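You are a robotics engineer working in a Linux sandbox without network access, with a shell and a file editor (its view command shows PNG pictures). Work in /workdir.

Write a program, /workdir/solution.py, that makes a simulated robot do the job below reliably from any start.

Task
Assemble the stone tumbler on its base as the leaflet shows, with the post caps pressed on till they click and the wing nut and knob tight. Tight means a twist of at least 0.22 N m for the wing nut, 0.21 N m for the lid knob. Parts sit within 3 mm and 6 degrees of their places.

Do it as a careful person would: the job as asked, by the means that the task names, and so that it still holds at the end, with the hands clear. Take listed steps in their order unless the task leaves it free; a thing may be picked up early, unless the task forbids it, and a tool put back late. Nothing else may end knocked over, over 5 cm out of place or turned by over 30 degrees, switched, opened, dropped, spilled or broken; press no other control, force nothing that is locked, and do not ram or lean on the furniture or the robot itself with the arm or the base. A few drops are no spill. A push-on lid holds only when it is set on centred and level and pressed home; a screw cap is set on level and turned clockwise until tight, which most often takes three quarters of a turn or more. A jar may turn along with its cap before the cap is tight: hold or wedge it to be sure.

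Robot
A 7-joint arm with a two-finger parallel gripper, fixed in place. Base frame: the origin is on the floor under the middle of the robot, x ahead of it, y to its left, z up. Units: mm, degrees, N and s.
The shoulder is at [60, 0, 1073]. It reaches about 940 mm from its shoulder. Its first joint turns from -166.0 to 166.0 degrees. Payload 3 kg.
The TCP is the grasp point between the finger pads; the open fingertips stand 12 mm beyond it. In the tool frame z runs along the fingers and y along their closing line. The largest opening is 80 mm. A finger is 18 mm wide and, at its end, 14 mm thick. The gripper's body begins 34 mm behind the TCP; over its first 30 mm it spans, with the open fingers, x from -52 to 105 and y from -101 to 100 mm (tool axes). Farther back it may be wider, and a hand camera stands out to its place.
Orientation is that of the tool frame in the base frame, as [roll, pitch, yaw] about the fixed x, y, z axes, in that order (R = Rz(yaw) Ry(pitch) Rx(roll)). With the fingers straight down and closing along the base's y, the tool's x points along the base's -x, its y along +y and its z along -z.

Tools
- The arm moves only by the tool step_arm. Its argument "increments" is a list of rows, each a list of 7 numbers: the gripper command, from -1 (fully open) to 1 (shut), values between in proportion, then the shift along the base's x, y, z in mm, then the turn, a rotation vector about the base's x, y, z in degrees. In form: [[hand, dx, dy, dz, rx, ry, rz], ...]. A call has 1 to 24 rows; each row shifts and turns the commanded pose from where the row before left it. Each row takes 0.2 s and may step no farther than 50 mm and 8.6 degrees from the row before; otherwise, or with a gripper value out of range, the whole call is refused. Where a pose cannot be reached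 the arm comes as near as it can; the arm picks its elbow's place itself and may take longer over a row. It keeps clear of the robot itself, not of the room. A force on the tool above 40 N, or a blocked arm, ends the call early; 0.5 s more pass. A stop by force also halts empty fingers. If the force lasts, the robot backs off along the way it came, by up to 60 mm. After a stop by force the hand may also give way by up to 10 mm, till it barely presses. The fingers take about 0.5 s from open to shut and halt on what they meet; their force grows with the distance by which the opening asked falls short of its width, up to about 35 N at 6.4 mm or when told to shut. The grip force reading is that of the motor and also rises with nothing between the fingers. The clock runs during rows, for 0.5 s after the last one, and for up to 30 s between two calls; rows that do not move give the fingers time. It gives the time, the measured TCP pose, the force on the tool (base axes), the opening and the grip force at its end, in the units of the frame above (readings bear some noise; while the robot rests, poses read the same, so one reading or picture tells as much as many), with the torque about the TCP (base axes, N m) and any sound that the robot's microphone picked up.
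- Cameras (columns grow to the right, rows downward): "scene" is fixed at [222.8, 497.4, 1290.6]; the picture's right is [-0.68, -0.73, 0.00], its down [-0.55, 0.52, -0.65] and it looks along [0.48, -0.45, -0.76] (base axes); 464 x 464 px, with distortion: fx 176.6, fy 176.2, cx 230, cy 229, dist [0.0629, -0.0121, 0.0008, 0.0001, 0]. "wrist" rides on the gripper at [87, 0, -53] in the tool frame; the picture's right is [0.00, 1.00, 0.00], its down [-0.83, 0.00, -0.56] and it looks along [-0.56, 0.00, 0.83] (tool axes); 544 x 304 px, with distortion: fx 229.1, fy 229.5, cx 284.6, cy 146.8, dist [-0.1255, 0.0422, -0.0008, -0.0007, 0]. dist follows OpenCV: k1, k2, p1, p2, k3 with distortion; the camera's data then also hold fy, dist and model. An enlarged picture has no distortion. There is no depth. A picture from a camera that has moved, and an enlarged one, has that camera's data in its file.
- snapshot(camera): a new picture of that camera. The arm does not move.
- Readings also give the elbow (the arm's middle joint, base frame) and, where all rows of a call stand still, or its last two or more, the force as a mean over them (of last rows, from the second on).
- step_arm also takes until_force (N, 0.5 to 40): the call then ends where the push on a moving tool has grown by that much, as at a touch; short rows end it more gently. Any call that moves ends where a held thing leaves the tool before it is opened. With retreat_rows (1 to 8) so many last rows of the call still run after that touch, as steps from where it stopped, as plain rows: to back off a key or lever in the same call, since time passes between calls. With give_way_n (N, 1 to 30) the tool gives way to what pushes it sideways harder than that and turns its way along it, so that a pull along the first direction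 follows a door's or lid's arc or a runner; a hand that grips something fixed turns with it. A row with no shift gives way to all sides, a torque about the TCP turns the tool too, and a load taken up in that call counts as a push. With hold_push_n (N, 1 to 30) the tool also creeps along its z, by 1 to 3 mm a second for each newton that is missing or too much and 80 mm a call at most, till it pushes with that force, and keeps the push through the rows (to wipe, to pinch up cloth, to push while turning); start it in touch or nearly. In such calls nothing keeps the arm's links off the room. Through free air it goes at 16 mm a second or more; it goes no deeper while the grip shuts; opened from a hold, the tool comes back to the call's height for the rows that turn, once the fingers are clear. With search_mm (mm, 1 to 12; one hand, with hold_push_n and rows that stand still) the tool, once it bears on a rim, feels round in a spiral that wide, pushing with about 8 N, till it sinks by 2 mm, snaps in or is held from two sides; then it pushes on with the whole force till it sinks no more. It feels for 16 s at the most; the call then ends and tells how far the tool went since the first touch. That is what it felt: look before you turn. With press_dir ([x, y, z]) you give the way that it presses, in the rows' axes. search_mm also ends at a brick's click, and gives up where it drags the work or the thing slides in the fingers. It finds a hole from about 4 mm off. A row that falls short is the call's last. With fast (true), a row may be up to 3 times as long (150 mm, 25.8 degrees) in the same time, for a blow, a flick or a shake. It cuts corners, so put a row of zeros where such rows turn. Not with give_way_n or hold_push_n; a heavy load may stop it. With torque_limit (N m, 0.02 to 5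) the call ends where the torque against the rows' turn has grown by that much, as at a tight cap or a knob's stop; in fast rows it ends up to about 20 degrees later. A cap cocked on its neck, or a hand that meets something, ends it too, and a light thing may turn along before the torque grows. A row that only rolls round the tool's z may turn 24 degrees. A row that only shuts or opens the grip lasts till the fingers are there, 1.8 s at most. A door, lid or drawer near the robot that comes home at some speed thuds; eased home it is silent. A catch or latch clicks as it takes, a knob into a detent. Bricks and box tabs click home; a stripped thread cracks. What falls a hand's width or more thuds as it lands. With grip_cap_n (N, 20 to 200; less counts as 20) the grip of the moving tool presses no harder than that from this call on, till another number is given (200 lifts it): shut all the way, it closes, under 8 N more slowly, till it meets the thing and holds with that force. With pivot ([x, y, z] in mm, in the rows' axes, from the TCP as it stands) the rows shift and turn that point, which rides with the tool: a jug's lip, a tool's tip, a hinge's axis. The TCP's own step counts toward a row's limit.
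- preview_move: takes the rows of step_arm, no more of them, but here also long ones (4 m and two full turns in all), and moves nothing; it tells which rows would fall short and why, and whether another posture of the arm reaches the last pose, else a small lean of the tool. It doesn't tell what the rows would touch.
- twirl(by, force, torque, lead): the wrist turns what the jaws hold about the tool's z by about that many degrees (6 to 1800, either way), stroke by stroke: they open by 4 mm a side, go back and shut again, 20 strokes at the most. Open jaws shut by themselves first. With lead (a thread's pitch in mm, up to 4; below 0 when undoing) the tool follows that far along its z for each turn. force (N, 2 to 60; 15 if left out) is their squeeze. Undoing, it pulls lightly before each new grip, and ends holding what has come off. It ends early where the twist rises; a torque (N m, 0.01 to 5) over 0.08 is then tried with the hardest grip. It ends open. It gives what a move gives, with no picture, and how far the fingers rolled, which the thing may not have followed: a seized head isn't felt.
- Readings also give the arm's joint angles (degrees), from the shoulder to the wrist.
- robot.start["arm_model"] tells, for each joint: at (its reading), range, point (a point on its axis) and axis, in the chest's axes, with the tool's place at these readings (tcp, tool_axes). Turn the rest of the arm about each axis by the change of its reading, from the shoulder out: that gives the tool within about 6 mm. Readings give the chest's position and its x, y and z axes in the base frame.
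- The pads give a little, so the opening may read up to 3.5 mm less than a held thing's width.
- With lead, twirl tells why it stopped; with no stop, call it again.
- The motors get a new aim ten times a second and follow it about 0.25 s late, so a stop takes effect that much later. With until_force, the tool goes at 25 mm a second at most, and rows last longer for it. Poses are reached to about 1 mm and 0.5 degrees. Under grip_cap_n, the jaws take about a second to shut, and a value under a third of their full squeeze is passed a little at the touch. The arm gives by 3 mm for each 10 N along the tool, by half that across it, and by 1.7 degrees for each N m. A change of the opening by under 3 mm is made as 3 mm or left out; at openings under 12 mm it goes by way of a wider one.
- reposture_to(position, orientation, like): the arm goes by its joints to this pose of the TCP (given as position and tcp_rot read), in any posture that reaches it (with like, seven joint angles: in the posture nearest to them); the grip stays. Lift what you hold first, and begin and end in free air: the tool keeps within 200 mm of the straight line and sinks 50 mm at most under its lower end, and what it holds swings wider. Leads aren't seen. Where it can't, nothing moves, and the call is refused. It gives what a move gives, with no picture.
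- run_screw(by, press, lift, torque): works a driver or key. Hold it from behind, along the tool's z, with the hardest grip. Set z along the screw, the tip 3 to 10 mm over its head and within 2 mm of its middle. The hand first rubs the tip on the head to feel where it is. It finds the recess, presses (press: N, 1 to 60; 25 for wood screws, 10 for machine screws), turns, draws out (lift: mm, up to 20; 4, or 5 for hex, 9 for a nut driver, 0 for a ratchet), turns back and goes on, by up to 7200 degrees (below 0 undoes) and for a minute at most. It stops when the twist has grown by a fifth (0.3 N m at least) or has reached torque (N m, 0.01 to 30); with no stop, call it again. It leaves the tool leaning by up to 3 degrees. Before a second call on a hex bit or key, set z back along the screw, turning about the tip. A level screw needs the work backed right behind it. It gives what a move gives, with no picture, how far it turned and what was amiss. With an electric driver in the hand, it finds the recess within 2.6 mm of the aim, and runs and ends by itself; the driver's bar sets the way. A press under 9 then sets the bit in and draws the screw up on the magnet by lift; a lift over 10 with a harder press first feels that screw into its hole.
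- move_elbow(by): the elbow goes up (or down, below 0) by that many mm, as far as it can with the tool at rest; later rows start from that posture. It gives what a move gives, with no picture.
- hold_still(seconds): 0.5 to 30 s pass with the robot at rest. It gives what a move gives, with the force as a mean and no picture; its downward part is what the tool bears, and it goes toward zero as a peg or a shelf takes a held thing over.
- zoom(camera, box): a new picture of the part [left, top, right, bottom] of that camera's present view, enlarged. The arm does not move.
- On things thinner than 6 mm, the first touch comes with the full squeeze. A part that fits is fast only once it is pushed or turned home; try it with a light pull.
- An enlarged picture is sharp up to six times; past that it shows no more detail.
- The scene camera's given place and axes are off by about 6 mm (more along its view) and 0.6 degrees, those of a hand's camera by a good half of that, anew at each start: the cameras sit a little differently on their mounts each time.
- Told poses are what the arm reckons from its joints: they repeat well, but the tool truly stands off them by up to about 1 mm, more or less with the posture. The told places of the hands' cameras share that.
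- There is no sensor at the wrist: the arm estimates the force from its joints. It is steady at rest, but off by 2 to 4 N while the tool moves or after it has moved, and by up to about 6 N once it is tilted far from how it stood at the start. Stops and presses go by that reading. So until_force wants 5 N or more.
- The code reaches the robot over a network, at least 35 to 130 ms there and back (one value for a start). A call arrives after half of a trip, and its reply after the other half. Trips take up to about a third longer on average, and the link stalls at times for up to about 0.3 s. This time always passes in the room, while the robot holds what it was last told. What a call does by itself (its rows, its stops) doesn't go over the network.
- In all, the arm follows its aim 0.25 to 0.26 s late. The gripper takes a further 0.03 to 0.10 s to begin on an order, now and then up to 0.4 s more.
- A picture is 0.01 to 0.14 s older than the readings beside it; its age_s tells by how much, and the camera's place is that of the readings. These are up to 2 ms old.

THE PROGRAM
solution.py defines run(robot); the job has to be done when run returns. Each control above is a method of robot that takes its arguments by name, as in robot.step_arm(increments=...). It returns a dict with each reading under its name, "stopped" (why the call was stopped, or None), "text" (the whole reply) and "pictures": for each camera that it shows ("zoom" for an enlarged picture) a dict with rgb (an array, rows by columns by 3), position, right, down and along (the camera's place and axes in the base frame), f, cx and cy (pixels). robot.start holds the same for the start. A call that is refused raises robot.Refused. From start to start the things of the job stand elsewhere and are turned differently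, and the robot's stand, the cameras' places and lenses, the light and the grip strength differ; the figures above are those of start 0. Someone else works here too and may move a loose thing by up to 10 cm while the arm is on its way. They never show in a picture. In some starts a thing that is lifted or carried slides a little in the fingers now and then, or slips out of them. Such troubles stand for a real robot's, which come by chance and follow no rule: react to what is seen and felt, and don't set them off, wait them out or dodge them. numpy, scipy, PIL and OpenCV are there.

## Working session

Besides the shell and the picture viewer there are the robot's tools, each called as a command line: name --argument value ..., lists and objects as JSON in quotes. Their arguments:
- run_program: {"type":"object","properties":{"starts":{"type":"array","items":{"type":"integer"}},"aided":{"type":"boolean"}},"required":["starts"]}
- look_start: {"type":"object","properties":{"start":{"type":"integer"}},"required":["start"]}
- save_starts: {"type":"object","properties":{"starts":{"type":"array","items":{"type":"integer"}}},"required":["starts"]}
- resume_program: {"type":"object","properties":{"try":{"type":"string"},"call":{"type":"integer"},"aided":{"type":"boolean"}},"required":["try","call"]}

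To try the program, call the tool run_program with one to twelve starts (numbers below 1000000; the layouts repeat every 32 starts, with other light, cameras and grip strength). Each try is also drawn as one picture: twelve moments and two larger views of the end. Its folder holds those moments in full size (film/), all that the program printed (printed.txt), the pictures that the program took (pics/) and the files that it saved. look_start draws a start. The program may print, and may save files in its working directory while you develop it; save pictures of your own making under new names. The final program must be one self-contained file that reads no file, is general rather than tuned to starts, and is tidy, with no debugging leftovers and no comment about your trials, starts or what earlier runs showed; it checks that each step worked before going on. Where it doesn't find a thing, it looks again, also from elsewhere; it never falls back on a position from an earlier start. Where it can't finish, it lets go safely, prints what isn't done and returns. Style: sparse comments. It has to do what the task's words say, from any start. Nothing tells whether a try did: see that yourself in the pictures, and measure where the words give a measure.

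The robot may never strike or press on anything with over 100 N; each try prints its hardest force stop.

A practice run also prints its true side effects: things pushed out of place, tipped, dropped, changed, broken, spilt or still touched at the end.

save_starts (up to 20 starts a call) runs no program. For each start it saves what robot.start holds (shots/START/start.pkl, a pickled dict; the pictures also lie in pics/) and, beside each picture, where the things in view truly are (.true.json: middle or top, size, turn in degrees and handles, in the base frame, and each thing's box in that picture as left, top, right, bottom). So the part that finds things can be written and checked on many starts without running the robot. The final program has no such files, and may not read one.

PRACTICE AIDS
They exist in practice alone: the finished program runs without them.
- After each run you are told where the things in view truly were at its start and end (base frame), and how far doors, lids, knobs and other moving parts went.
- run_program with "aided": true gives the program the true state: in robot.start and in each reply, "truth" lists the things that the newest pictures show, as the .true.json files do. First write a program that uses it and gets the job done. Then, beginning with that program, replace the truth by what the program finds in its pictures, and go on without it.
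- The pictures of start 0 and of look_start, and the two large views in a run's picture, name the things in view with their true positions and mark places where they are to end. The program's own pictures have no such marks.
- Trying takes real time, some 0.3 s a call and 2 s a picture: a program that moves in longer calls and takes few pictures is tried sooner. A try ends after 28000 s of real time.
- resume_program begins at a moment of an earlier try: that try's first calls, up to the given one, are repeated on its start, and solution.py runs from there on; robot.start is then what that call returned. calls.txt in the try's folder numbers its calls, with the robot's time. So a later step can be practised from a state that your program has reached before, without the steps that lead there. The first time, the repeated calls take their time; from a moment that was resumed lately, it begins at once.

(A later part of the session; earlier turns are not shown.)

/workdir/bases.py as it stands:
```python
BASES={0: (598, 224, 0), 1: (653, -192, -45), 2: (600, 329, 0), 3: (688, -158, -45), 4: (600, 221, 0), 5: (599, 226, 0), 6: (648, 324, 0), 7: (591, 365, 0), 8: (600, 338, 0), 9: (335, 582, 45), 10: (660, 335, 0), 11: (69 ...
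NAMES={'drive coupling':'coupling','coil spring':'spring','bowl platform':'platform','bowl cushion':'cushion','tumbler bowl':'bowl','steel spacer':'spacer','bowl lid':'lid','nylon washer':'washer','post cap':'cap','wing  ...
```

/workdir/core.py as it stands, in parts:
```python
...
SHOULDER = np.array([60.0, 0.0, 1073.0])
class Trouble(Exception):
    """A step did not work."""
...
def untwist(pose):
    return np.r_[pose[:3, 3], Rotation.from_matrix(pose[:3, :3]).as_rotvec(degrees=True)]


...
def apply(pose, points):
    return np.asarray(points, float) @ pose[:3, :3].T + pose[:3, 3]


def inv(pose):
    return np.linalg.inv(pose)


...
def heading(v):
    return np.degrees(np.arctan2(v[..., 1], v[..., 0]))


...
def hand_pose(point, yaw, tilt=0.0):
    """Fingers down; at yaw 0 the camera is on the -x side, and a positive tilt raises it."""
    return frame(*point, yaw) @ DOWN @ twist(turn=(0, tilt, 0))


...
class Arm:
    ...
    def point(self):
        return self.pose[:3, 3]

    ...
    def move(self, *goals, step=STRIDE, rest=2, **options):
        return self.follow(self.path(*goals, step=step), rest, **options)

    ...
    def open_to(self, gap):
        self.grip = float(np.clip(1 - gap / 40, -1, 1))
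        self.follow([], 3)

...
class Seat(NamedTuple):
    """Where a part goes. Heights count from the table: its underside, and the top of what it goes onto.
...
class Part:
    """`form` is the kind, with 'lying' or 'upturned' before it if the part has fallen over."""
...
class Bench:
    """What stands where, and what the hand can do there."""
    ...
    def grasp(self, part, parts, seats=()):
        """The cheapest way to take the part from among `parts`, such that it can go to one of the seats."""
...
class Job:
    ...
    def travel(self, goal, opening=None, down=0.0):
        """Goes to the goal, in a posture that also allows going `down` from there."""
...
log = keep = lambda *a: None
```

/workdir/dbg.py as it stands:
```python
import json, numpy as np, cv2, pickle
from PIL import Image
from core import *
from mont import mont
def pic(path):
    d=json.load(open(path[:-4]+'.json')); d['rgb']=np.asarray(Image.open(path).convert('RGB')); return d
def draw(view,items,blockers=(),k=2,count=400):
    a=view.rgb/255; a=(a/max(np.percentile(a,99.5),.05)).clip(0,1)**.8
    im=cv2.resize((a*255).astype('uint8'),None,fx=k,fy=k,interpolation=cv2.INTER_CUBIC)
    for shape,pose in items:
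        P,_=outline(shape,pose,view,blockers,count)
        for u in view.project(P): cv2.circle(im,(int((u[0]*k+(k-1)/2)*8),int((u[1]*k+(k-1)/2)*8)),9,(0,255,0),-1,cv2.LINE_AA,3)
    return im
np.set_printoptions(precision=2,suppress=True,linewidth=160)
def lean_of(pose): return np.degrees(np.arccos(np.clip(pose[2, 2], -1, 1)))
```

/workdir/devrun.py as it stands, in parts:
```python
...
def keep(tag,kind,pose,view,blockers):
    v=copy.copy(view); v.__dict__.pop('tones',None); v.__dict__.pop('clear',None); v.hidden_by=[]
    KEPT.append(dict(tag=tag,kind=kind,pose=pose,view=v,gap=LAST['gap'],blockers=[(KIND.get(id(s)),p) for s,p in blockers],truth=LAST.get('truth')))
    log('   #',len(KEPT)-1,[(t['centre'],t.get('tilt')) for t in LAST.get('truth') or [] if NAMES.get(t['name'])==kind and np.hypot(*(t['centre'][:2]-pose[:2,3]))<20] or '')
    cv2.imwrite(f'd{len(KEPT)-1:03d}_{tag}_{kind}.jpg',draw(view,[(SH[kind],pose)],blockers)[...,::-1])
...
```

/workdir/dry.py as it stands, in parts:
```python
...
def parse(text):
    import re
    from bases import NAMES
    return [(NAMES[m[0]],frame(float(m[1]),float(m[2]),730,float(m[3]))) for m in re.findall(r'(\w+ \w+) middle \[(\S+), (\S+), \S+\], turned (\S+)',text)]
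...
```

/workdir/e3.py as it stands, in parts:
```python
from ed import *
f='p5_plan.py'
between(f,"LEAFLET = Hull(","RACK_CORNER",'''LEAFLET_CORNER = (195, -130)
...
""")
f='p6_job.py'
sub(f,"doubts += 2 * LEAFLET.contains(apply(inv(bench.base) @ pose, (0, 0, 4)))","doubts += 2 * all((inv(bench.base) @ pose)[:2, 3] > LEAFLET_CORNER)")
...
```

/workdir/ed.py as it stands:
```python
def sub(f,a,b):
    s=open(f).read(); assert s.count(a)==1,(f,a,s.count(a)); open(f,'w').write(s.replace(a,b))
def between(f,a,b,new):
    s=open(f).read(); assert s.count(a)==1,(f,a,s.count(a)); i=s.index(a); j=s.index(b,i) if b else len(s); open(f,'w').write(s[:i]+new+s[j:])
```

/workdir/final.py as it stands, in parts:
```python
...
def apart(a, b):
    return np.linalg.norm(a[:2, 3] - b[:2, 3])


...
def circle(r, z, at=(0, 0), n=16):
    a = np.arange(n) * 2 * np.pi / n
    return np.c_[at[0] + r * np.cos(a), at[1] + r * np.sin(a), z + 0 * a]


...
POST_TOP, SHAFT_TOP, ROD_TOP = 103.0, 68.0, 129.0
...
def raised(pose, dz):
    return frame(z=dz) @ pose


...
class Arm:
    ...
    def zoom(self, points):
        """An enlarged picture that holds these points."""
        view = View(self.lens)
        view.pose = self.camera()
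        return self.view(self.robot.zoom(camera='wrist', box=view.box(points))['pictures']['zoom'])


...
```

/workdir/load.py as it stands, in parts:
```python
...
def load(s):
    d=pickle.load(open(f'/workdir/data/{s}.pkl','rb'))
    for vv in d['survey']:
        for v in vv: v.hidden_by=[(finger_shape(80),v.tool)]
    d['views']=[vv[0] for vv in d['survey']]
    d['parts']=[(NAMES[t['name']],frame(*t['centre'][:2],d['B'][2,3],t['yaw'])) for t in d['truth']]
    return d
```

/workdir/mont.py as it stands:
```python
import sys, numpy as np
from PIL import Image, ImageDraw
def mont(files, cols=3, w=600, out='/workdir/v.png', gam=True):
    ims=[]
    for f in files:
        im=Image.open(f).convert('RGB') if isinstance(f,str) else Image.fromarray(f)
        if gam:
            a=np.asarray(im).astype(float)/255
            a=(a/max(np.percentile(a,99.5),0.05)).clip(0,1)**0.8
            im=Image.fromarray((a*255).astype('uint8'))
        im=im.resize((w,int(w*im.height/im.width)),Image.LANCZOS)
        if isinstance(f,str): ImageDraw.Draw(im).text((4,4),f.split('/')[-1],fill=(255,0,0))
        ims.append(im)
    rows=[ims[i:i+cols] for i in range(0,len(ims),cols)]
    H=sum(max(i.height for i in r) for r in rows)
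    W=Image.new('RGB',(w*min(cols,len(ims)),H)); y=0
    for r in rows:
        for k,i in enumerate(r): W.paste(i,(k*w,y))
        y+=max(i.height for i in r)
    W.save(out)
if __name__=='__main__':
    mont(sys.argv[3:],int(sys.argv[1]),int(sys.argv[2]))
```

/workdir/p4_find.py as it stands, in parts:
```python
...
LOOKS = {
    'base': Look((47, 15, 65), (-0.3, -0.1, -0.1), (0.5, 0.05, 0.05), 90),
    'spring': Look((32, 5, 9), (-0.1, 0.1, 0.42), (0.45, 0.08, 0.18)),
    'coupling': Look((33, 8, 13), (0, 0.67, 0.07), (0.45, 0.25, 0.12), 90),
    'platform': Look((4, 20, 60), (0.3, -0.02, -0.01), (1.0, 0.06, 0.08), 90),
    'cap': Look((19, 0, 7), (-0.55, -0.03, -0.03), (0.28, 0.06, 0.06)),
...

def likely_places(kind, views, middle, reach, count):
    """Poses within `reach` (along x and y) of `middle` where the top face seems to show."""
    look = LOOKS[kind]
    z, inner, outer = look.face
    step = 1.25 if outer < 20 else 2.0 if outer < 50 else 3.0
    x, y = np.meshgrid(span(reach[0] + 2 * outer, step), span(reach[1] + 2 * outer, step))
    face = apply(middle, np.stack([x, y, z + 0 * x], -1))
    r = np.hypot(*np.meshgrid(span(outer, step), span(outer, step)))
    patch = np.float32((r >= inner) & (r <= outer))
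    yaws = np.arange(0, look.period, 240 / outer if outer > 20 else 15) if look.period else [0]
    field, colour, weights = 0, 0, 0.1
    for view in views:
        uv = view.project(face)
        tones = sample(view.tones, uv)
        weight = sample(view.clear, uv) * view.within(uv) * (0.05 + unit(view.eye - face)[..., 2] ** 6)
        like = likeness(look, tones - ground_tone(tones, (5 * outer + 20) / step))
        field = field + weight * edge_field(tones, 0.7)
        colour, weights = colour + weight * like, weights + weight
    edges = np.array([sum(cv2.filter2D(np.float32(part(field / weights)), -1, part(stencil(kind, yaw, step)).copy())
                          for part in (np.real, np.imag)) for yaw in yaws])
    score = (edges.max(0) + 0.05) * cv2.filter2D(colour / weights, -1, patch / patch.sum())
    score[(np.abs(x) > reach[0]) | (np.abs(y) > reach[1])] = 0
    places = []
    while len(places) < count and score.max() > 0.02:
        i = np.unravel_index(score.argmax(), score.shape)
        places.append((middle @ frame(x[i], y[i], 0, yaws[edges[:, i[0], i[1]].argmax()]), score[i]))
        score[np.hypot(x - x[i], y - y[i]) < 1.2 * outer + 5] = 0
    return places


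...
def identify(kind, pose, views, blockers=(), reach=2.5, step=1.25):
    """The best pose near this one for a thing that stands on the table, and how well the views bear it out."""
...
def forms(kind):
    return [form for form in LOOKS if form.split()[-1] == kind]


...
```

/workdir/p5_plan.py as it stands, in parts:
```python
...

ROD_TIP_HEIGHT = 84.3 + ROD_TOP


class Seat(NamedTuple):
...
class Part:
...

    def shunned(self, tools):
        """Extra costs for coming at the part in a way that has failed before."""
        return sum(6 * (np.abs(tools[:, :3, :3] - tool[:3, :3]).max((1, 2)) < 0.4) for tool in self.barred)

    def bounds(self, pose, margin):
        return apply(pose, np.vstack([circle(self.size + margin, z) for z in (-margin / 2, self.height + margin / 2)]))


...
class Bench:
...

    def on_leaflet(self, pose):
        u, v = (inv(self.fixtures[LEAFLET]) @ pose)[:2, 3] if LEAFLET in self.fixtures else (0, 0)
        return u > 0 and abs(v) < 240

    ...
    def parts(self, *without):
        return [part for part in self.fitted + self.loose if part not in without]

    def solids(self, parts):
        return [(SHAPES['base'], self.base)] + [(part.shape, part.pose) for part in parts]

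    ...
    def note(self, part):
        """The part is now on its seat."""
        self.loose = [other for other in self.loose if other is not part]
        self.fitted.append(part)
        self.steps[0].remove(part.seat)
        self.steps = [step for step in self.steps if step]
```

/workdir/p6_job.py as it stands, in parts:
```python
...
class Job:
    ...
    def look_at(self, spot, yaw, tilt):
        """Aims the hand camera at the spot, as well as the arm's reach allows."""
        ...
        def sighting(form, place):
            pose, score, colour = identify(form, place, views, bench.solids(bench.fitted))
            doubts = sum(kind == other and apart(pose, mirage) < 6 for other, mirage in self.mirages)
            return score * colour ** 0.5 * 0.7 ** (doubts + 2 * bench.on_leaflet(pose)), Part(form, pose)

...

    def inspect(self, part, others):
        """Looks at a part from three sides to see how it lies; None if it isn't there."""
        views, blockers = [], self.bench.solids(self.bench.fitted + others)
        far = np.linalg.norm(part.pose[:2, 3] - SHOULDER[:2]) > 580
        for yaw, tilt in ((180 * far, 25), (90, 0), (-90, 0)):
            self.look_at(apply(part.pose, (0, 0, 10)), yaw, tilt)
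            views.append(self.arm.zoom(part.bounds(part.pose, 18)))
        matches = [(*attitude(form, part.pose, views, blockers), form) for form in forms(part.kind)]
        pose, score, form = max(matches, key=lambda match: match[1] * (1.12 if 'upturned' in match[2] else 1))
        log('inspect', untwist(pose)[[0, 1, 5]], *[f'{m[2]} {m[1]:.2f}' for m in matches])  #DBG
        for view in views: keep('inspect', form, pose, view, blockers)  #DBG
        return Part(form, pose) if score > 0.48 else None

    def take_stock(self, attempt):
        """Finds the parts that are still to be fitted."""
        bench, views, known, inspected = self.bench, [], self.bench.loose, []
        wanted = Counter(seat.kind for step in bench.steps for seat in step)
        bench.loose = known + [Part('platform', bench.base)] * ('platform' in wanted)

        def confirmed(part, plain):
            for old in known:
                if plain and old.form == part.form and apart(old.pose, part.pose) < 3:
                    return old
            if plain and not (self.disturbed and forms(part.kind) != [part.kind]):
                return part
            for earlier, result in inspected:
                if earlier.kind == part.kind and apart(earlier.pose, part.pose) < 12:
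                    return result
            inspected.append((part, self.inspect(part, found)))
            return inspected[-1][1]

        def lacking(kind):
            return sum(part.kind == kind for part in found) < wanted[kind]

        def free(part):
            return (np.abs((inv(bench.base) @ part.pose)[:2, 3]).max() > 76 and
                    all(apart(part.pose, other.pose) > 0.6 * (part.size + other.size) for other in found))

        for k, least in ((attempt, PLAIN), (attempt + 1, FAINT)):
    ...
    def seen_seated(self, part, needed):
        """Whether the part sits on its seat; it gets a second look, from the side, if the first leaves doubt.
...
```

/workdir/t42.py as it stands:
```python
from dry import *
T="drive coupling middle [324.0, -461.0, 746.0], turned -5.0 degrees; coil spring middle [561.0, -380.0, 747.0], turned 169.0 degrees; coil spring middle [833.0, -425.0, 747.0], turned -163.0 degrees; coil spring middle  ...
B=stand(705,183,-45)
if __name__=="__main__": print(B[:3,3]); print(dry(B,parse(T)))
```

View /workdir/v.png

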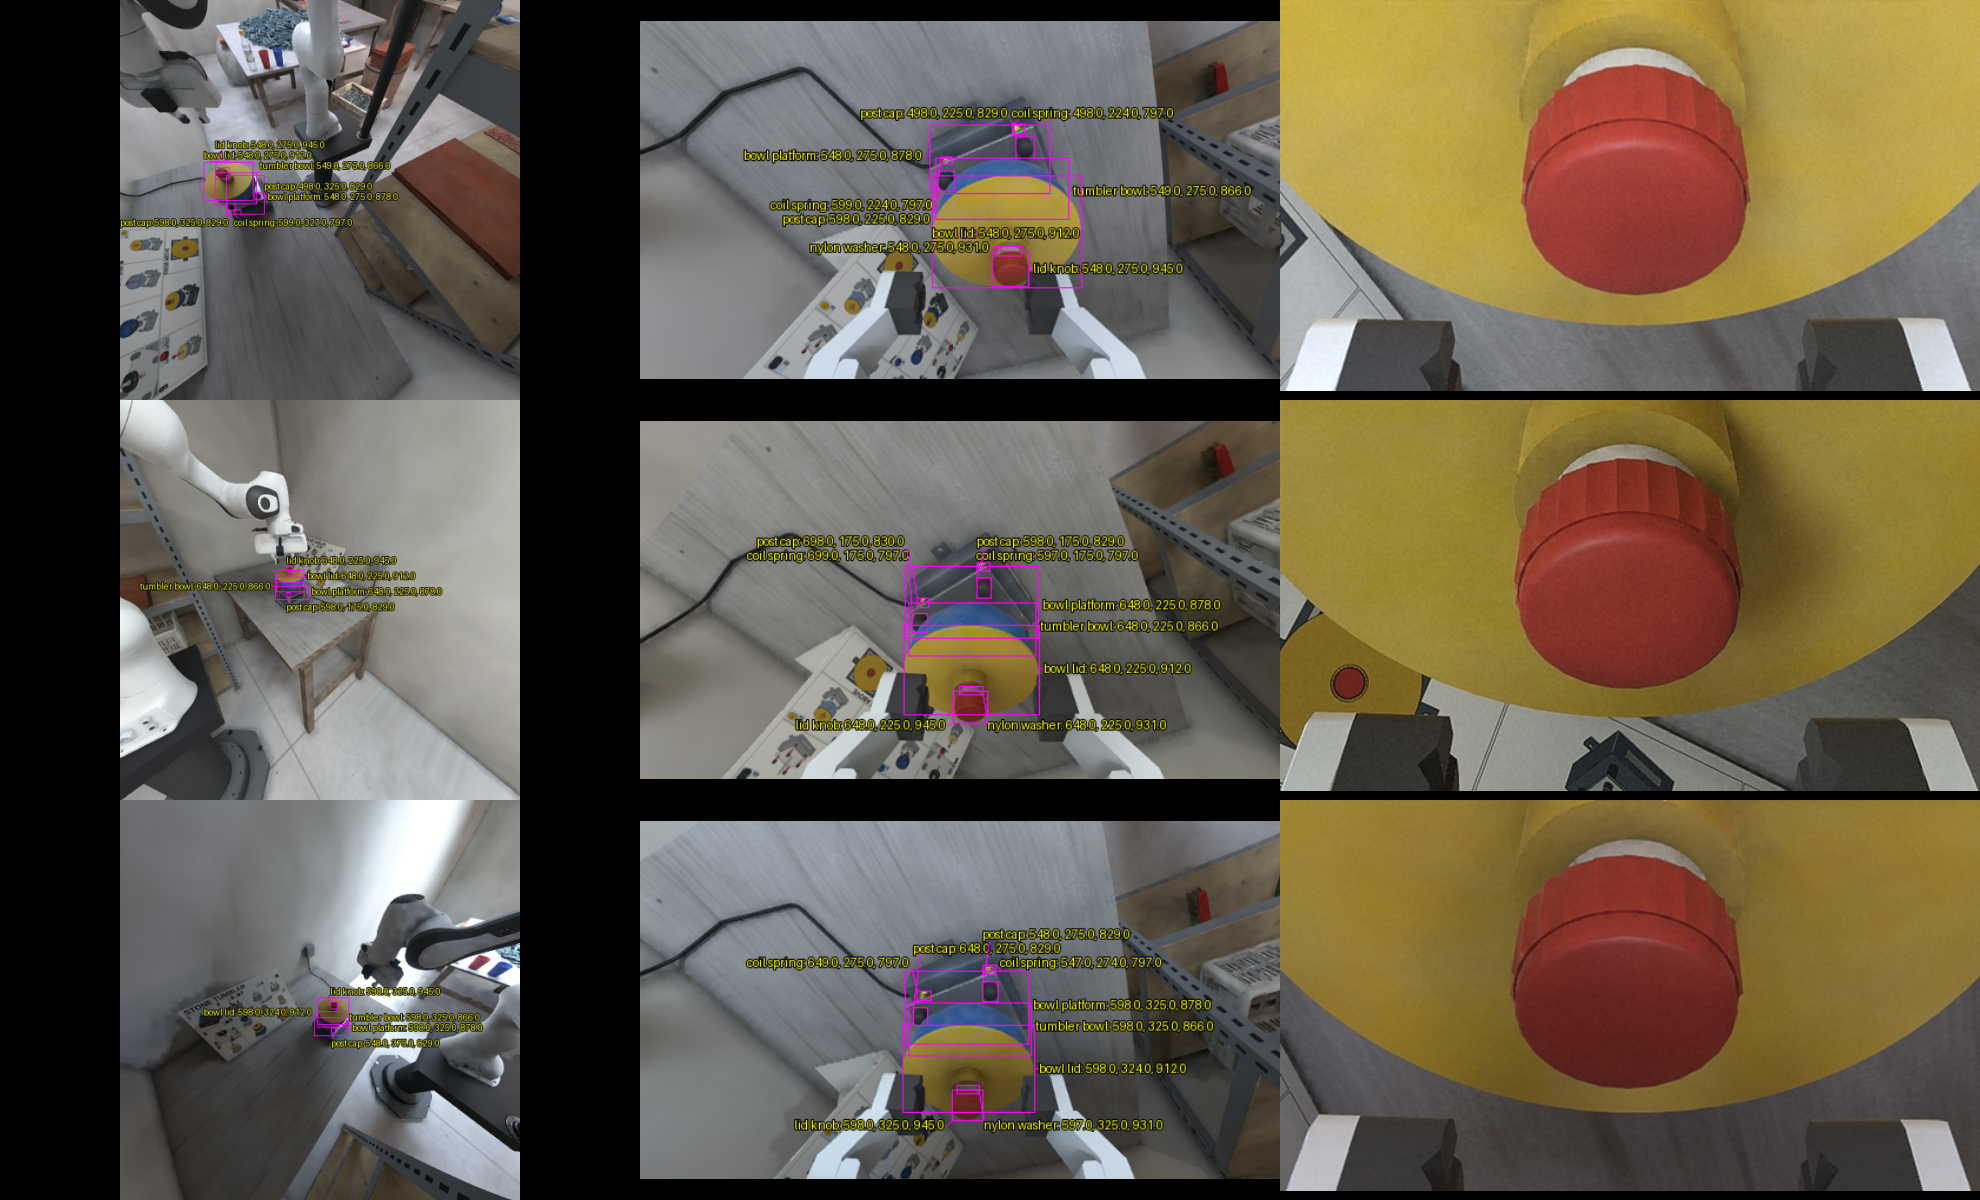

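```bash
cd /workdir; cat t44.py; cat lay.py | cut -c1-1500; ls runs/063_start18; cat runs/063_start18/printed.txt | head -20; python3 mont.py 2 900 $(ls runs/063_start18/pics/*_wrist.png | sed -n 3,8p)
```

```text
from t42 import *
b=Bench(B); b.loose=[Part(k,p) for k,p in parse(T)]
def search(p,gap,offs):
    az=azimuth(p.pose[:3,3]); out=[]
    pts=np.vstack([apply(pose,sh.skin(2.5)) for sh,pose in [(SHAPES['base'],B),(FIXTURES,B)]]); pts=pts[np.linalg.norm(pts[:,:2]-p.pose[:2,3],axis=1)<260]
    hp=np.vstack([HAND.skin(4),finger_shape(gap).skin(4)]); tree=KDTree(pts); ter=b.terrain(p.pose,[])
    for d in range(-60,61,10):
      for tilt in range(8,50,4):
        for roll in (-12,-6,0,6,12):
          for short,z in offs:
            R=hand_pose((0,0,0),az+180+d,tilt)@twist(turn=(roll,0,0))
            t=frame(*p.pose[:3,3])@frame(*apply(frame(yaw=az+d),(-short,0,z)))@R
            s=np.linalg.norm(posture(t[None])[1]-SHOULDER)
            if s>718: continue
            P=apply(t,hp); inside=SHAPES['base'].contains(apply(inv(B),P[P[:,2]<835])).any()
            c=-1 if inside else min(tree.query(P,distance_upper_bound=20)[0].min(),20)
            if c>1.5 and P[:,2].min()>730.5: out.append((round(min(c,719-s),1),round(s),round(c,1),d,tilt,roll,short,z,float(ter.link_cost(t[None])[0].round(1))))
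    print(p.kind,len(out)); [print(np.array(o)) for o in sorted(out)[::-1][:12]]
search(b.loose[2],27,[(10,33),(10,37),(6,37)])
search(b.loose[6],63,[(10,18),(18,18),(24,18)])
import sys,pickle,json,numpy as np,cv2
from dev import *
ids=[int(a) for a in sys.argv[1:]]
tiles=[]
for i in ids:
    s=pickle.load(open(f'shots/{i}/start.pkl','rb'))
    t=json.load(open(f'shots/{i}/pics/000_scene.true.json'))['things']
    c=Cam(s['pictures']['scene'])
    S=3.5; x0,y0=-400,-600; n=460
    X,Y=np.meshgrid(x0+S*np.arange(n),y0+S*(n-1-np.arange(n)))
    P=np.stack([X,Y,X*0+730],-1); uv=c.proj(P).astype(np.float32); uv[((P-c.p)@c.R[:,2])<50]=-1
    im=cv2.remap(c.rgb,uv[...,0],uv[...,1],cv2.INTER_LINEAR); im=(np.clip(im/255*1.6,0,1)**0.7*255).astype('uint8')
    px=lambda p:(int((p[0]-x0)/S),int(n-1-(p[1]-y0)/S))
    for x in t: cv2.circle(im,px(x['centre']),int(x['size'][0]/2/S)+1,(255,0,255),1)
    cv2.circle(im,px([60,0]),4,(255,0,0),-1); cv2.circle(im,px([60,0]),int(800/S),(255,0,0),1); cv2.circle(im,px([60,0]),int(330/S),(255,0,0),1);cv2.circle(im,px(s['position']),4,(0,255,0),-1)
    cv2.putText(im,str(i),(5,20),0,0.7,(255,255,0),2); tiles.append(im)
    r=[np.hypot(x['centre'][0]-60,x['centre'][1]) for x in t]
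    print(i,'rmin %.0f %s rmax %.0f %s'%(min(r),t[np.argmin(r)]['name'],max(r),t[np.argmax(r)]['name']),s['joint angles'])
while len(tiles)%4: tiles.append(tiles[0]*0)
cv2.imwrite('v.png',np.vstack([np.hstack(tiles[i:i+4]) for i in range(0,len(tiles),4)])[...,::-1])
calls.txt
film
film.png
kept.pkl
log.txt
pics
printed.txt
solution.py
trace.pkl
```

View /workdir/v.png

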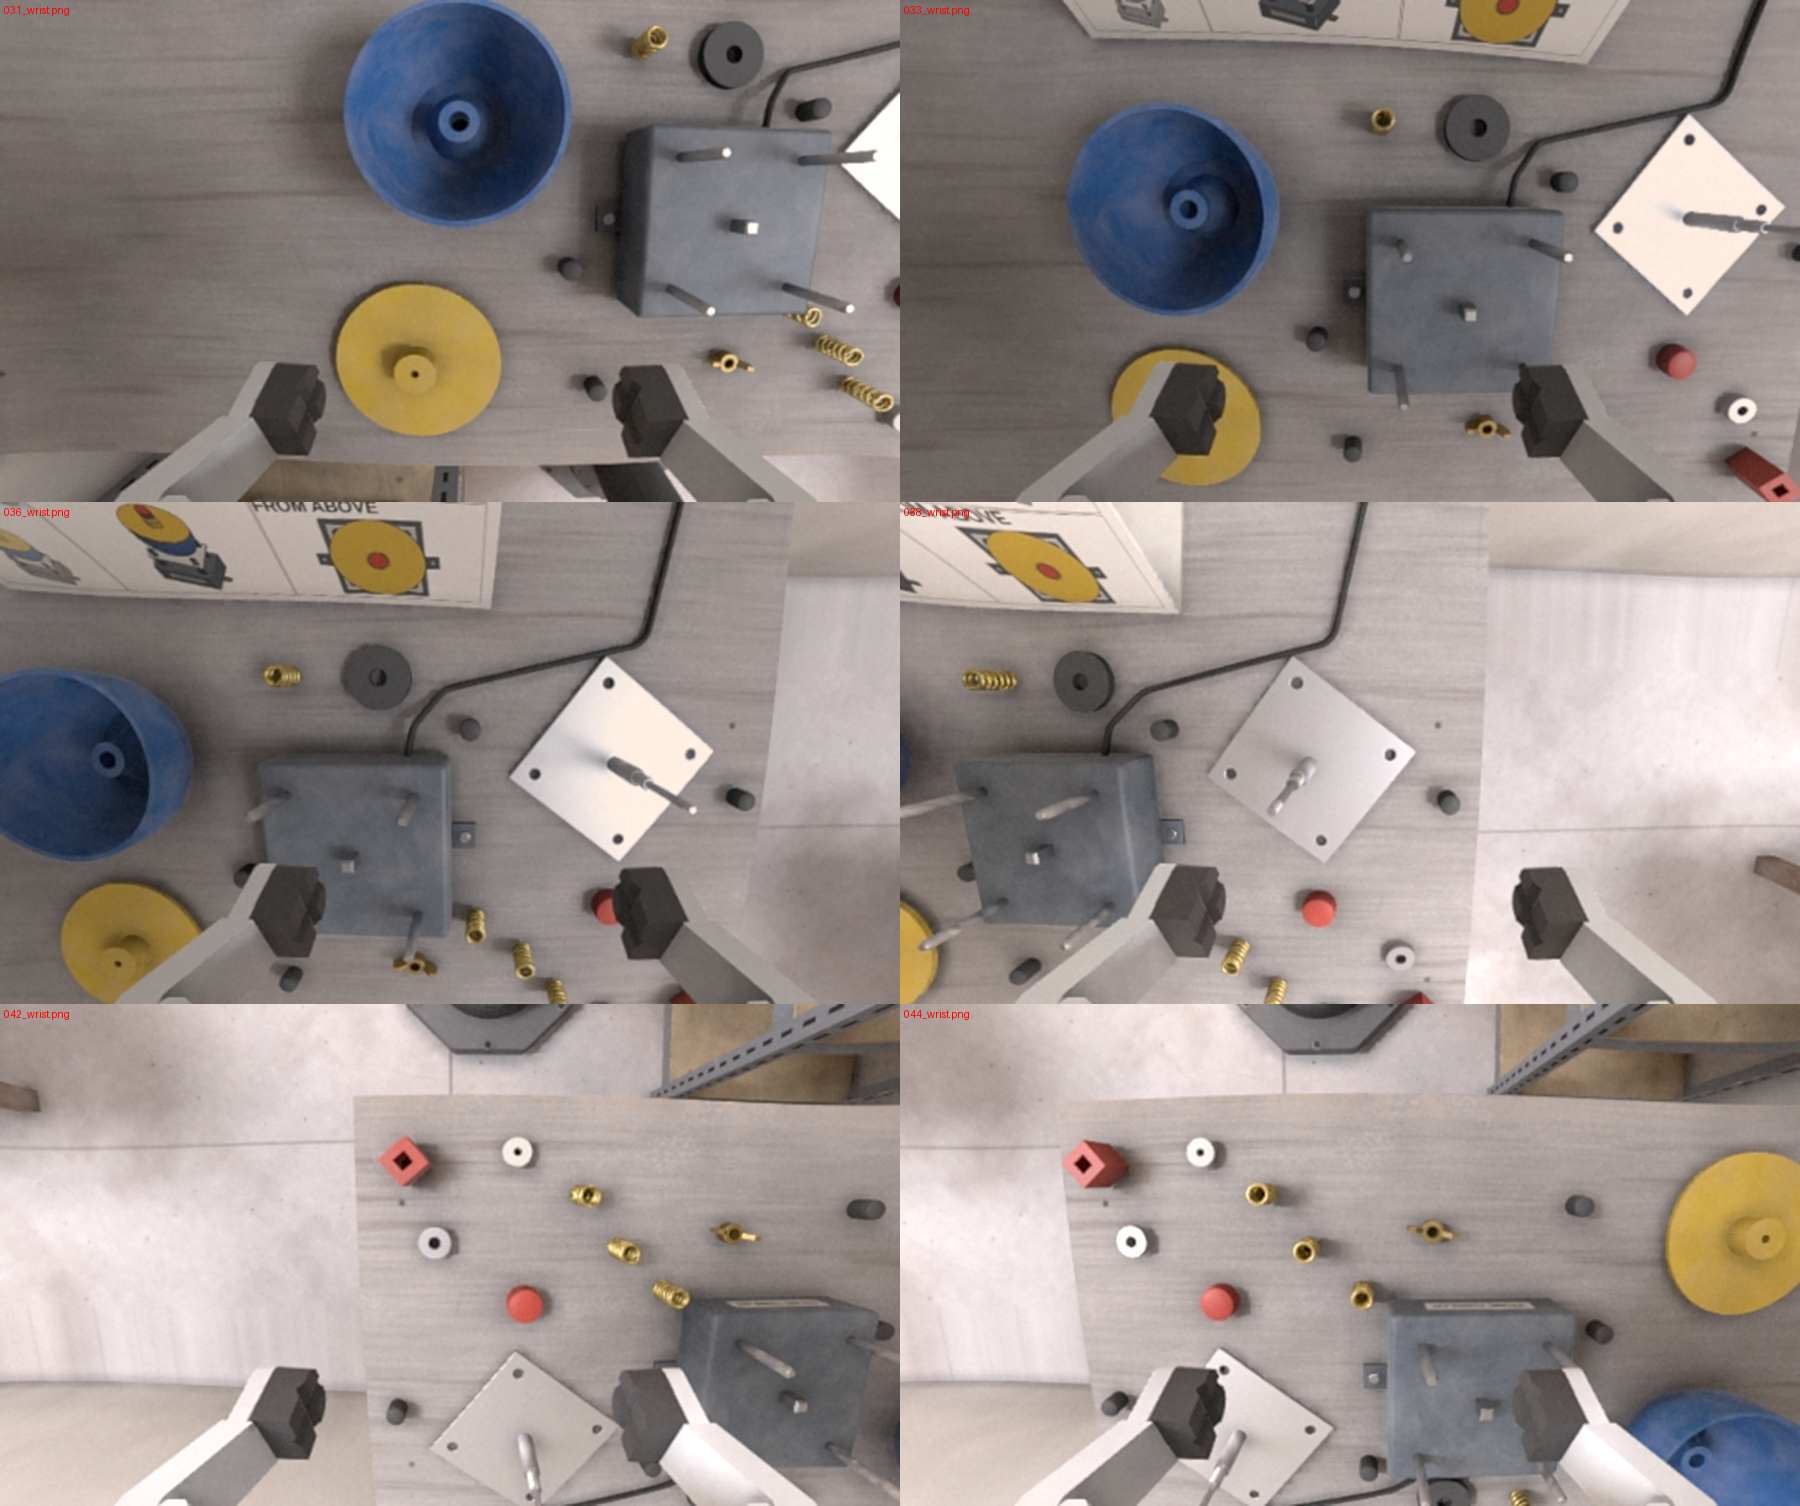

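```bash
cd /workdir; cat t42.py; cat > t65.py <<'E'
from t42 import *
b=Bench(B); b.loose=[Part(k,p) for k,p in parse(T)]
print(untwist(B))
for p in b.loose:
    g=b.grasp(p,[]); print(p.kind,apply(inv(B),p.pose[:3,3]).round(),round(np.linalg.norm(p.pose[:2,3]-SHOULDER[:2])),round(g.cost,1))
E
python3 t65.py; sed -i 's/(FIXTURES,B)/(LUGS_AND_CABLE,B)/' t44.py; time python3 t44.py
```

```text
from dry import *
T="drive coupling middle [324.0, -461.0, 746.0], turned -5.0 degrees; coil spring middle [561.0, -380.0, 747.0], turned 169.0 degrees; coil spring middle [833.0, -425.0, 747.0], turned -163.0 degrees; coil spring middle [445.0, -378.0, 747.0], turned 28.0 degrees; coil spring middle [502.0, -385.0, 747.0], turned 17.0 degrees; bowl platform middle [581.0, -571.0, 794.0], turned 7.0 degrees; bowl cushion middle [776.0, -479.0, 735.0], turned -153.0 degrees; tumbler bowl middle [892.0, -271.0, 767.0], turned 141.0 degrees; steel spacer middle [386.0, -493.0, 735.0], turned 74.0 degrees; bowl lid middle [773.0, -97.0, 744.0], turned -136.0 degrees; nylon washer middle [381.0, -391.0, 735.0], turned 99.0 degrees; post cap middle [640.0, -195.0, 740.0], turned -32.0 degrees; post cap middle [743.0, -254.0, 740.0], turned -73.0 degrees; post cap middle [692.0, -503.0, 740.0], turned 95.0 degrees; post cap middle [472.0, -633.0, 740.0], turned 150.0 degrees; wing nut middle [565.0, -301.0, 739.0], turned -145.0 degrees; lid knob middle [505.0, -450.0, 739.0], turned 0 degrees"
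B=stand(705,183,-45)
if __name__=="__main__": print(B[:3,3]); print(dry(B,parse(T)))
[ 687.9 -369.1  730.     0.     0.   -45. ]
coupling [-192. -322.    0.] 531 0.0
spring [-82. -97.   0.] 629 0.5
spring [142.  63.   0.] 882 inf
spring [-165. -178.    0.] 540 0.0
spring [-120. -143.    0.] 586 0.0
platform [  67. -218.    0.] 773 0.2
cushion [140. -15.   0.] 861 inf
bowl [ 75. 214.   0.] 875 0.5
spacer [-126. -301.    0.] 591 0.0
lid [-132.  253.    0.] 720 0.0
washer [-202. -232.    0.] 506 0.1
cap [-157.   89.    0.] 612 0.0
cap [-42. 120.   0.] 729 0.0
cap [ 98. -92.   0.] 808 14.2
cap [  34. -339.    0.] 755 0.1
nut [-135.  -39.    0.] 588 0.9
knob [ -72. -187.    0.] 633 0.0
spring 1
[  1.4 718.    1.9  10.   28.    0.   10.   37.    0. ]
cushion 0
real	0m8.769s
user	0m8.652s
sys	0m0.116s
```

```bash
cd /workdir; python3 - <<'E'
from ed import *
sub('p4_find.py','''def likely_places(kind, views, middle, reach, count):
    """Poses within `reach` (along x and y) of `middle` where the top face seems to show."""
    look = LOOKS[kind]
''','''def likely_places(kind, views, middle, reach, count, ground=None):
    """Poses within `reach` (along x and y) of `middle` where the top face seems to show, on the table or on `ground`."""
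    look = LOOKS[kind]
    if ground:
        look = look._replace(tone=np.subtract(look.tone, ground.tone), spread=np.add(look.spread, ground.spread))
''')
sub('p5_plan.py','''    def on_leaflet(self, pose):
''','''    def ledges(self):
        """The kinds and poses of the flat tops that a small part can land on."""
        top = [Part('base', self.base), *(part for part in self.fitted if part.size > 40)][-1]
        return [(part.kind, raised(part.pose, LEDGES[part.kind])) for part in [top, *self.loose] if part.kind in LEDGES]

    def on_leaflet(self, pose):
''')
sub('p5_plan.py','''ROD_TIP_HEIGHT = 84.3 + ROD_TOP
''','''ROD_TIP_HEIGHT = 84.3 + ROD_TOP
LEDGES = {'base': 50, 'platform': 4, 'lid': 10}
''')
sub('p5_plan.py','''    def shunned(self, tools):
''','''    def clear_of(self, others):
        return all(apart(self.pose, other.pose) > 0.6 * (self.size + other.size) for other in others)

    def shunned(self, tools):
''')
between('p6_job.py','''    def inspect(self, part, others):''','''        matches = [(*attitude''','''    def look_round(self, place, points):
        """Enlarged pictures of these points from three sides."""
        views, far = [], np.linalg.norm(place[:2, 3] - SHOULDER[:2]) > 580
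        for yaw, tilt in ((180 * far, 25), (90, 0), (-90, 0)):
            self.look_at(apply(place, (0, 0, 10)), yaw, tilt)
            views.append(self.arm.zoom(points))
        return views

    def inspect(self, part, others):
        """The part as it proves to lie from close by; None if it isn't there."""
        views = self.look_round(part.pose, part.bounds(part.pose, 18))
        blockers = self.bench.solids(self.bench.fitted + others)
''')
sub('p6_job.py','''    def take_stock(self, attempt):
''','''    def search_ledges(self, kind):
        """Looks for a small part on top of the large ones."""
        bench = self.bench
        blockers, small = bench.solids(bench.parts()), [part for part in bench.parts() if part.size < 40]
        for ground, ledge in bench.ledges():
            views, seen = self.look_round(ledge, apply(ledge, circle(95, 0).tolist() + circle(85, 35).tolist())), []
            for form in forms(kind):
                for place, _ in likely_places(form, views, ledge, (70, 70), 8, LOOKS[ground]):
                    if (part := Part(form, place)).clear_of(small):
                        part.pose, score, _ = identify(form, place, views, blockers)
                        seen.append((score, part))
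            seen.sort(key=lambda sighting: -sighting[0])
            log('ledge', ground, *[f'{p.form} {untwist(inv(ledge) @ p.pose)[[0, 1, 5]].round()} {s:.2f}' for s, p in seen[:5]])  #DBG
            for view in views: keep('ledge', seen[0][1].form, seen[0][1].pose, view, blockers) if seen else 0  #DBG
            for score, part in seen[:2]:
                if score > 0.35 and (part := self.inspect(part, bench.loose)) and part.clear_of(small):
                    bench.loose.append(part)
                    return

    def take_stock(self, attempt):
''')
sub('p6_job.py','''            return (np.abs((inv(bench.base) @ part.pose)[:2, 3]).max() > 76 and
                    all(apart(part.pose, other.pose) > 0.6 * (part.size + other.size) for other in found))
''','''            return np.abs((inv(bench.base) @ part.pose)[:2, 3]).max() > 76 and part.clear_of(found)
''')
sub('p6_job.py','''        for old in known:
            if lacking(old.kind) and bench.steps and old.seat in bench.steps[0] and self.seen_seated(old, 0.15):
                bench.note(old)
''','''        for old in known:
            if lacking(old.kind) and bench.steps and old.seat in bench.steps[0] and self.seen_seated(old, 0.15):
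                bench.note(old)
                wanted[old.kind] -= 1
        for kind in wanted:
            if lacking(kind) and LOOKS[kind].face[2] < 40:
                self.search_ledges(kind)
''')
E
sh build.sh; awk 'length>120' final.py; grep -n "bench.loose, self.disturbed" -A10 p6_job.py
```

```text
    """Poses within `reach` (along x and y) of `middle` where the top face seems to show, on the table or on `ground`."""
295:        bench.loose, self.disturbed = found, True
296-        for old in known:
297-            if lacking(old.kind) and bench.steps and old.seat in bench.steps[0] and self.seen_seated(old, 0.15):
298-                bench.note(old)
299-                wanted[old.kind] -= 1
300-        for kind in wanted:
301-            if lacking(kind) and LOOKS[kind].face[2] < 40:
302-                self.search_ledges(kind)
303-
304-    # ------------------------------------------------------------ taking a part
305-
```

```bash
cd /workdir; python3 - <<'E'
from ed import *
sub('p4_find.py','''    """Poses within `reach` (along x and y) of `middle` where the top face seems to show, on the table or on `ground`."""''','''    """Poses within `reach` (along x and y) of `middle` where the top face seems to show; `ground` is a ledge's look."""''')
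E
sh build.sh; awk 'length>120' final.py
cat > exp4.py <<'E'
import core, devrun, pickle
from core import *
from devrun import log
DROPS={'spring':(3,50,(-40,-8),45),'cap':(2,88.4,(-8,-48),45),'washer':(1,178,(-45,-20),10),'knob':(1,178,(10,-48),20)}
class J(Job):
    count=Counter(); soft=1
    def put(s,seat):
        part=s.load.part
        if seat.guide: s.count[part.kind]+=1
        if seat.guide and part.kind in DROPS and s.count[part.kind]==DROPS[part.kind][0]:
            _,z,at,tilt=DROPS[part.kind]; log('DROP',part.kind,'call',s.robot.n)
            Job.put(s,Seat(part.kind,z,0,at,tilt=tilt)); s.bench.loose.remove(part); raise Trouble('dropped on purpose')
        Job.put(s,seat)
    def press_home(s):
        if s.soft: s.soft=0; log('SOFT',s.robot.n); s.arm.move(raised(s.arm.aim, s.arm.point[2]-s.arm.aim[2,3]),step=3,rest=0); return False
        return Job.press_home(s)
    def measure_base(s):
        Job.measure_base(s); pickle.dump((s.arm.mount,s.arm.offset,s.bench.base),open('cal.pkl','wb'))
    def take_stock(s,a):
        log('STOCK call',s.robot.n); Job.take_stock(s,a); log('STOCKED',[p.form for p in s.bench.loose])
def main(robot):
    core.Job=J; core.run(robot)
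def run(robot): devrun.run(robot,main)
E
printf "import sys; sys.path.insert(0,'/workdir')\nfrom exp4 import run\n" > solution.py
```

```text
(no output)
```

run_program --starts '[25]' --aided true

```text
start 25: the program ran to its end; ended at 2271 s after 1082 calls; force stops 0; side effects: none; picture: runs/071_start25/film.png
truly, at the start (base frame, mm): drive coupling middle [553.0, -268.0, 746.0], turned 81.0 degrees; coil spring middle [615.0, -21.0, 747.0], turned -168.0 degrees; coil spring middle [554.0, -183.0, 747.0], turned 50.0 degrees; coil spring middle [393.0, -401.0, 747.0], turned 71.0 degrees; coil spring middle [802.0, -310.0, 747.0], turned 96.0 degrees; bowl platform middle [602.0, -390.0, 794.0], turned 149.0 degrees; bowl cushion middle [519.0, -505.0, 735.0], turned -102.0 degrees; tumbler bowl middle [895.0, -133.0, 767.0], turned 135.0 degrees; steel spacer middle [420.0, -337.0, 735.0], turned 177.0 degrees; bowl lid middle [723.0, 68.0, 744.0], turned 139.0 degrees; nylon washer middle [446.0, -261.0, 735.0], turned 102.0 degrees; post cap middle [769.0, -53.0, 740.0], turned -110.0 degrees; post cap middle [494.0, -196.0, 740.0], turned 81.0 degrees; post cap middle [504.0, -298.0, 740.0], turned -119.0 degrees; post cap middle [513.0, -242.0, 740.0], turned -12.0 degrees; wing nut middle [319.0, -310.0, 739.0], turned 174.0 degrees
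truly, at the end (base frame, mm): coil spring middle [616.0, -227.0, 797.0], turned 46.0 degrees; coil spring middle [687.0, -300.0, 797.0], turned 56.0 degrees; bowl platform middle [688.0, -228.0, 878.0], turned 134.0 degrees; tumbler bowl middle [687.0, -229.0, 866.0], turned 42.0 degrees; bowl lid middle [688.0, -228.0, 912.0], turned 139.0 degrees; nylon washer middle [687.0, -228.0, 931.0], turned 162.0 degrees; post cap middle [688.0, -299.0, 829.0], turned 121.0 degrees; post cap middle [617.0, -228.0, 829.0], turned -90.0 degrees; post cap middle [688.0, -158.0, 830.0], turned -31.0 degrees; lid knob middle [688.0, -228.0, 945.0], turned -94.0 degrees
Setback: there is no room to set the spring down.
Setback: dropped on purpose.
Setback: the cap had fallen over.
Setback: dropped on purpose.
Setback: dropped on purpose.
The tumbler is assembled.
```

```bash
cd /workdir; grep -E "^(DROP|SOFT|STOCK|ledge|inspect|PRINT|real|leaflet|   !)" runs/071_start25/log.txt | cut -c1-260; grep -A14 "^SOFT" runs/071_start25/log.txt | cut -c1-200
```

```text
STOCK call 24
leaflet [200.89 112.08   0.     0.     0.    -8.  ] 0.83
STOCKED ['bowl', 'lid', 'cap', 'cap', 'cap', 'washer', 'coupling', 'spring', 'cap', 'spring', 'spring', 'knob', 'platform', 'spacer', 'cushion', 'nut', 'spring']
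DROP spring call 114
PRINT Setback: there is no room to set the spring down.
STOCK call 121
inspect [ 318.68 -311.51  173.79] nut 0.80 lying nut 0.24 upturned nut 0.44
STOCKED ['bowl', 'cap', 'lid', 'knob', 'cap', 'cap', 'washer', 'spring', 'cap', 'spring', 'platform', 'spacer', 'cushion', 'nut']
SOFT 236
   ! 246 step_arm None snap [759.6, -228.8, 852.0] [-35.5, 51.2, 23.8, 77.8, -22.5, 55.5, -36.9] []
DROP cap call 257
PRINT Setback: dropped on purpose.
STOCK call 264
inspect [ 752.34 -170.57   44.79] cap 0.29 lying cap 0.38 upturned cap 0.23
inspect [ 494.47 -197.46  -45.21] cap 0.97 lying cap 0.57 upturned cap 0.70
inspect [ 700.85 -320.55  127.56] cap 0.36 lying cap 0.56 upturned cap 0.31
ledge platform cap [ -5. -52.   0.] 0.68 lying cap [ -4. -52.  45.] 0.50 upturned cap [ -5. -52.   0.] 0.38 cap [ -1. -44.   0.] 0.28 lying cap [ -2. -41.  75.] 0.17
inspect [ 647.14 -263.53  -90.21] cap 0.45 lying cap 0.90 upturned cap 0.31
STOCKED ['bowl', 'lid', 'cap', 'cap', 'knob', 'washer', 'spacer', 'cushion', 'nut', 'lying cap']
PRINT Setback: the cap had fallen over.
STOCK call 362
inspect [ 504.14 -415.43  -45.21] cap 0.96 lying cap 0.61 upturned cap 0.73
STOCKED ['bowl', 'knob', 'lid', 'cap', 'cap', 'cap', 'washer', 'cushion', 'spacer', 'nut']
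   ! 407 step_arm None snap [618.0, -228.2, 835.0] [-38.2, 30.5, 16.1, 115.2, -14.1, 36.1, -18.1] []
   ! 428 step_arm None snap [688.5, -157.6, 835.0] [-32.9, 37.5, 20.3, 104.1, -18.9, 41.6, 32.8] []
   ! 446 step_arm None snap [688.6, -298.9, 835.5] [-49.8, 48.9, 31.9, 88.3, -37.1, 54.8, -58.3] []
DROP washer call 845
PRINT Setback: dropped on purpose.
STOCK call 851
inspect [ 945.96 -271.67  -62.7 ] washer 0.15 lying washer 0.36
inspect [ 798.26 -374.44  122.28] washer 0.24 lying washer 0.38
inspect [ 947.61 -270.3   -62.7 ] washer 0.11 lying washer 0.39
inspect [ 826.44 -358.03  -59.7 ] washer 0.23 lying washer 0.44
ledge lid washer [-46. -23.   0.] 0.86 lying washer [-46. -20. 128.] 0.28 lying washer [-44. -11. 103.] 0.19 lying washer [-50. -16. 135.] 0.18 lying washer [ 54. -70. 122.] 0.14
inspect [ 639.92 -211.81  -45.21] washer 0.91 lying washer 0.32
STOCKED ['knob', 'washer']
DROP knob call 992
PRINT Setback: dropped on purpose.
STOCK call 998
ledge lid knob [  9. -51.   0.] 0.92 upturned knob [  9. -50.   0.] 0.67 lying knob [  8. -50. -80.] 0.38 lying knob [  3. -40. 120.] 0.34 lying knob [ 12. -62. -80.] 0.21
inspect [ 658.26 -271.95  -45.21] knob 0.90 lying knob 0.47 upturned knob 0.72
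STOCKED ['knob']
   ! 1078 twirl the twist at the wrist rose to the torque asked for  [687.7, -228.7, 952.5] [-23.7, 27.8, 4.4, 97.6, -3.4, 55.0, -58.1] []
PRINT The tumbler is assembled.
real 3031 {'zoom': [199, 111.59999999999991], 'step_arm': [799, 2268.600000000002], 'snapshot': [73, 43.10000000000004], 'reposture_to': [9, 12.3], 'twirl': [2, 238.6]}
SOFT 236
  seated [ 0.  1.  0.  0.  0. -0.] 0.96
   # 45 [([759.0, -228.0, 831.0], 0)]
  press 853.10 [0.  1.  7.5] 
  press 853.00 [-1.1  1.4 10.7] 
   ! 246 step_arm None snap [759.6, -228.8, 852.0] [-35.5, 51.2, 23.8, 77.8, -22.5, 55.5, -36.9] []
  press 852.00 [-2.4  1.7 12.9] snap
GRASP cap 0.71 tilt 0.00 cap@[-50 -50] 512.20
  sight cap [ 0.05 -0.25 -0.  ] 0.97 0.96 0.96
   # 46 [([504.0, -298.0, 740.0], 0)]
  sight cap [-0.41  0.41 -0.  ] 0.97 0.95 0.72
   # 47 [([504.0, -298.0, 740.0], 0)]
  crossing [-0.15 -0.  ]
  gap 17.30 [1.5  0.64 1.07]
  held [ 0.   -0.04 -0.03 -0.    0.    0.  ] 0.77 0.39
```

```bash
cd /workdir; cp final.py vers/v5.py
cat > exp5.py <<'E'
import core, devrun, pickle
from core import *
from devrun import log
class Stop(Exception): pass
DROPS={('spring',3):(-38,0),('coupling',1):(0,-38)}
class J(Job):
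    count=Counter()
    def put(s,seat):
        part,a,B=s.load.part,s.arm,s.bench.base
        if seat.guide: s.count[part.kind]+=1
        at=seat.guide and DROPS.get((part.kind,s.count[part.kind]))
        if at:
            log('DROP',part.kind,'call',s.robot.n)
            yaw=heading(B[:2,0])+(0 if at[0] else 90)
            tool=hand_pose(apply(B,(*at,100)),yaw+90*bool(at[0])-90*(not at[0]),40 if part.kind=='spring' else 0)
            tool[:2,3]+=apply(B,(*at,0))[:2]-apply(tool@s.load.pose,(0,0,10))[:2]
            s.travel(tool); a.open_to(s.load.opening+10); s.load=None; s.bench.loose.remove(part); raise Trouble('dropped on purpose')
        Job.put(s,seat)
    def advance(s):
        if s.bench.steps[0][0].kind=='platform': raise Stop
        Job.advance(s)
    def take_stock(s,a):
        log('STOCK call',s.robot.n); Job.take_stock(s,a); log('STOCKED',[p.form for p in s.bench.loose])
def main(robot):
    core.Job=J
    with suppress(Stop): core.run(robot)
def run(robot): devrun.run(robot,main)
E
printf "import sys; sys.path.insert(0,'/workdir')\nfrom exp5 import run\n" > solution.py
```

```text
(no output)
```

run_program --starts '[5]' --aided true

```text
start 5: the program ran to its end; ended at 1339 s after 562 calls; force stops 0; side effects: none; picture: runs/072_start5/film.png
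truly, at the start (base frame, mm): drive coupling middle [775.0, 210.0, 746.0], turned 96.0 degrees; coil spring middle [501.0, 362.0, 747.0], turned -132.0 degrees; coil spring middle [741.0, 254.0, 747.0], turned -86.0 degrees; coil spring middle [684.0, 109.0, 747.0], turned -136.0 degrees; coil spring middle [727.0, 196.0, 747.0], turned -52.0 degrees; bowl platform middle [645.0, -65.0, 794.0], turned 176.0 degrees; bowl cushion middle [513.0, -31.0, 735.0], turned 5.0 degrees; tumbler bowl middle [692.0, 411.0, 767.0], turned 65.0 degrees; steel spacer middle [499.0, 84.0, 735.0], turned -111.0 degrees; bowl lid middle [452.0, 556.0, 744.0], turned -98.0 degrees; nylon washer middle [415.0, 318.0, 735.0], turned -85.0 degrees; post cap middle [558.0, 350.0, 740.0], turned 46.0 degrees; post cap middle [410.0, 197.0, 740.0], turned 161.0 degrees; post cap middle [458.0, 229.0, 740.0], turned -144.0 degrees; post cap middle [398.0, 19.0, 740.0], turned -121.0 degrees; wing nut middle [437.0, -52.0, 739.0], turned -147.0 degrees
truly, at the end (base frame, mm): drive coupling middle [599.0, 225.0, 796.0], turned 90.0 degrees; coil spring middle [650.0, 275.0, 797.0], turned -127.0 degrees; coil spring middle [550.0, 175.0, 797.0], turned -141.0 degrees; coil spring middle [550.0, 275.0, 797.0], turned -135.0 degrees; coil spring middle [650.0, 175.0, 797.0], turned -68.0 degrees; bowl platform middle [645.0, -65.0, 794.0], turned 176.0 degrees; tumbler bowl middle [692.0, 411.0, 767.0], turned 65.0 degrees; steel spacer middle [499.0, 84.0, 735.0], turned -111.0 degrees; bowl lid middle [452.0, 556.0, 744.0], turned -98.0 degrees; nylon washer middle [415.0, 318.0, 735.0], turned -85.0 degrees; post cap middle [558.0, 350.0, 740.0], turned 46.0 degrees; post cap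 middle [410.0, 197.0, 740.0], turned 161.0 degrees; post cap middle [458.0, 229.0, 740.0], turned -144.0 degrees; post cap middle [398.0, 19.0, 740.0], turned -121.0 degrees; wing nut middle [437.0, -52.0, 739.0], turned -147.0 degrees; lid knob middle [451.0, -114.0, 739.0], turned -154.0 degrees
Setback: dropped on purpose.
Setback: the arm stopped on its way: stopped in row 6: the held thing left the tool; the commanded pose is now the measured one.
Setback: the spring had fallen over.
Setback: dropped on purpose.
Setback: the spring had fallen over.
```

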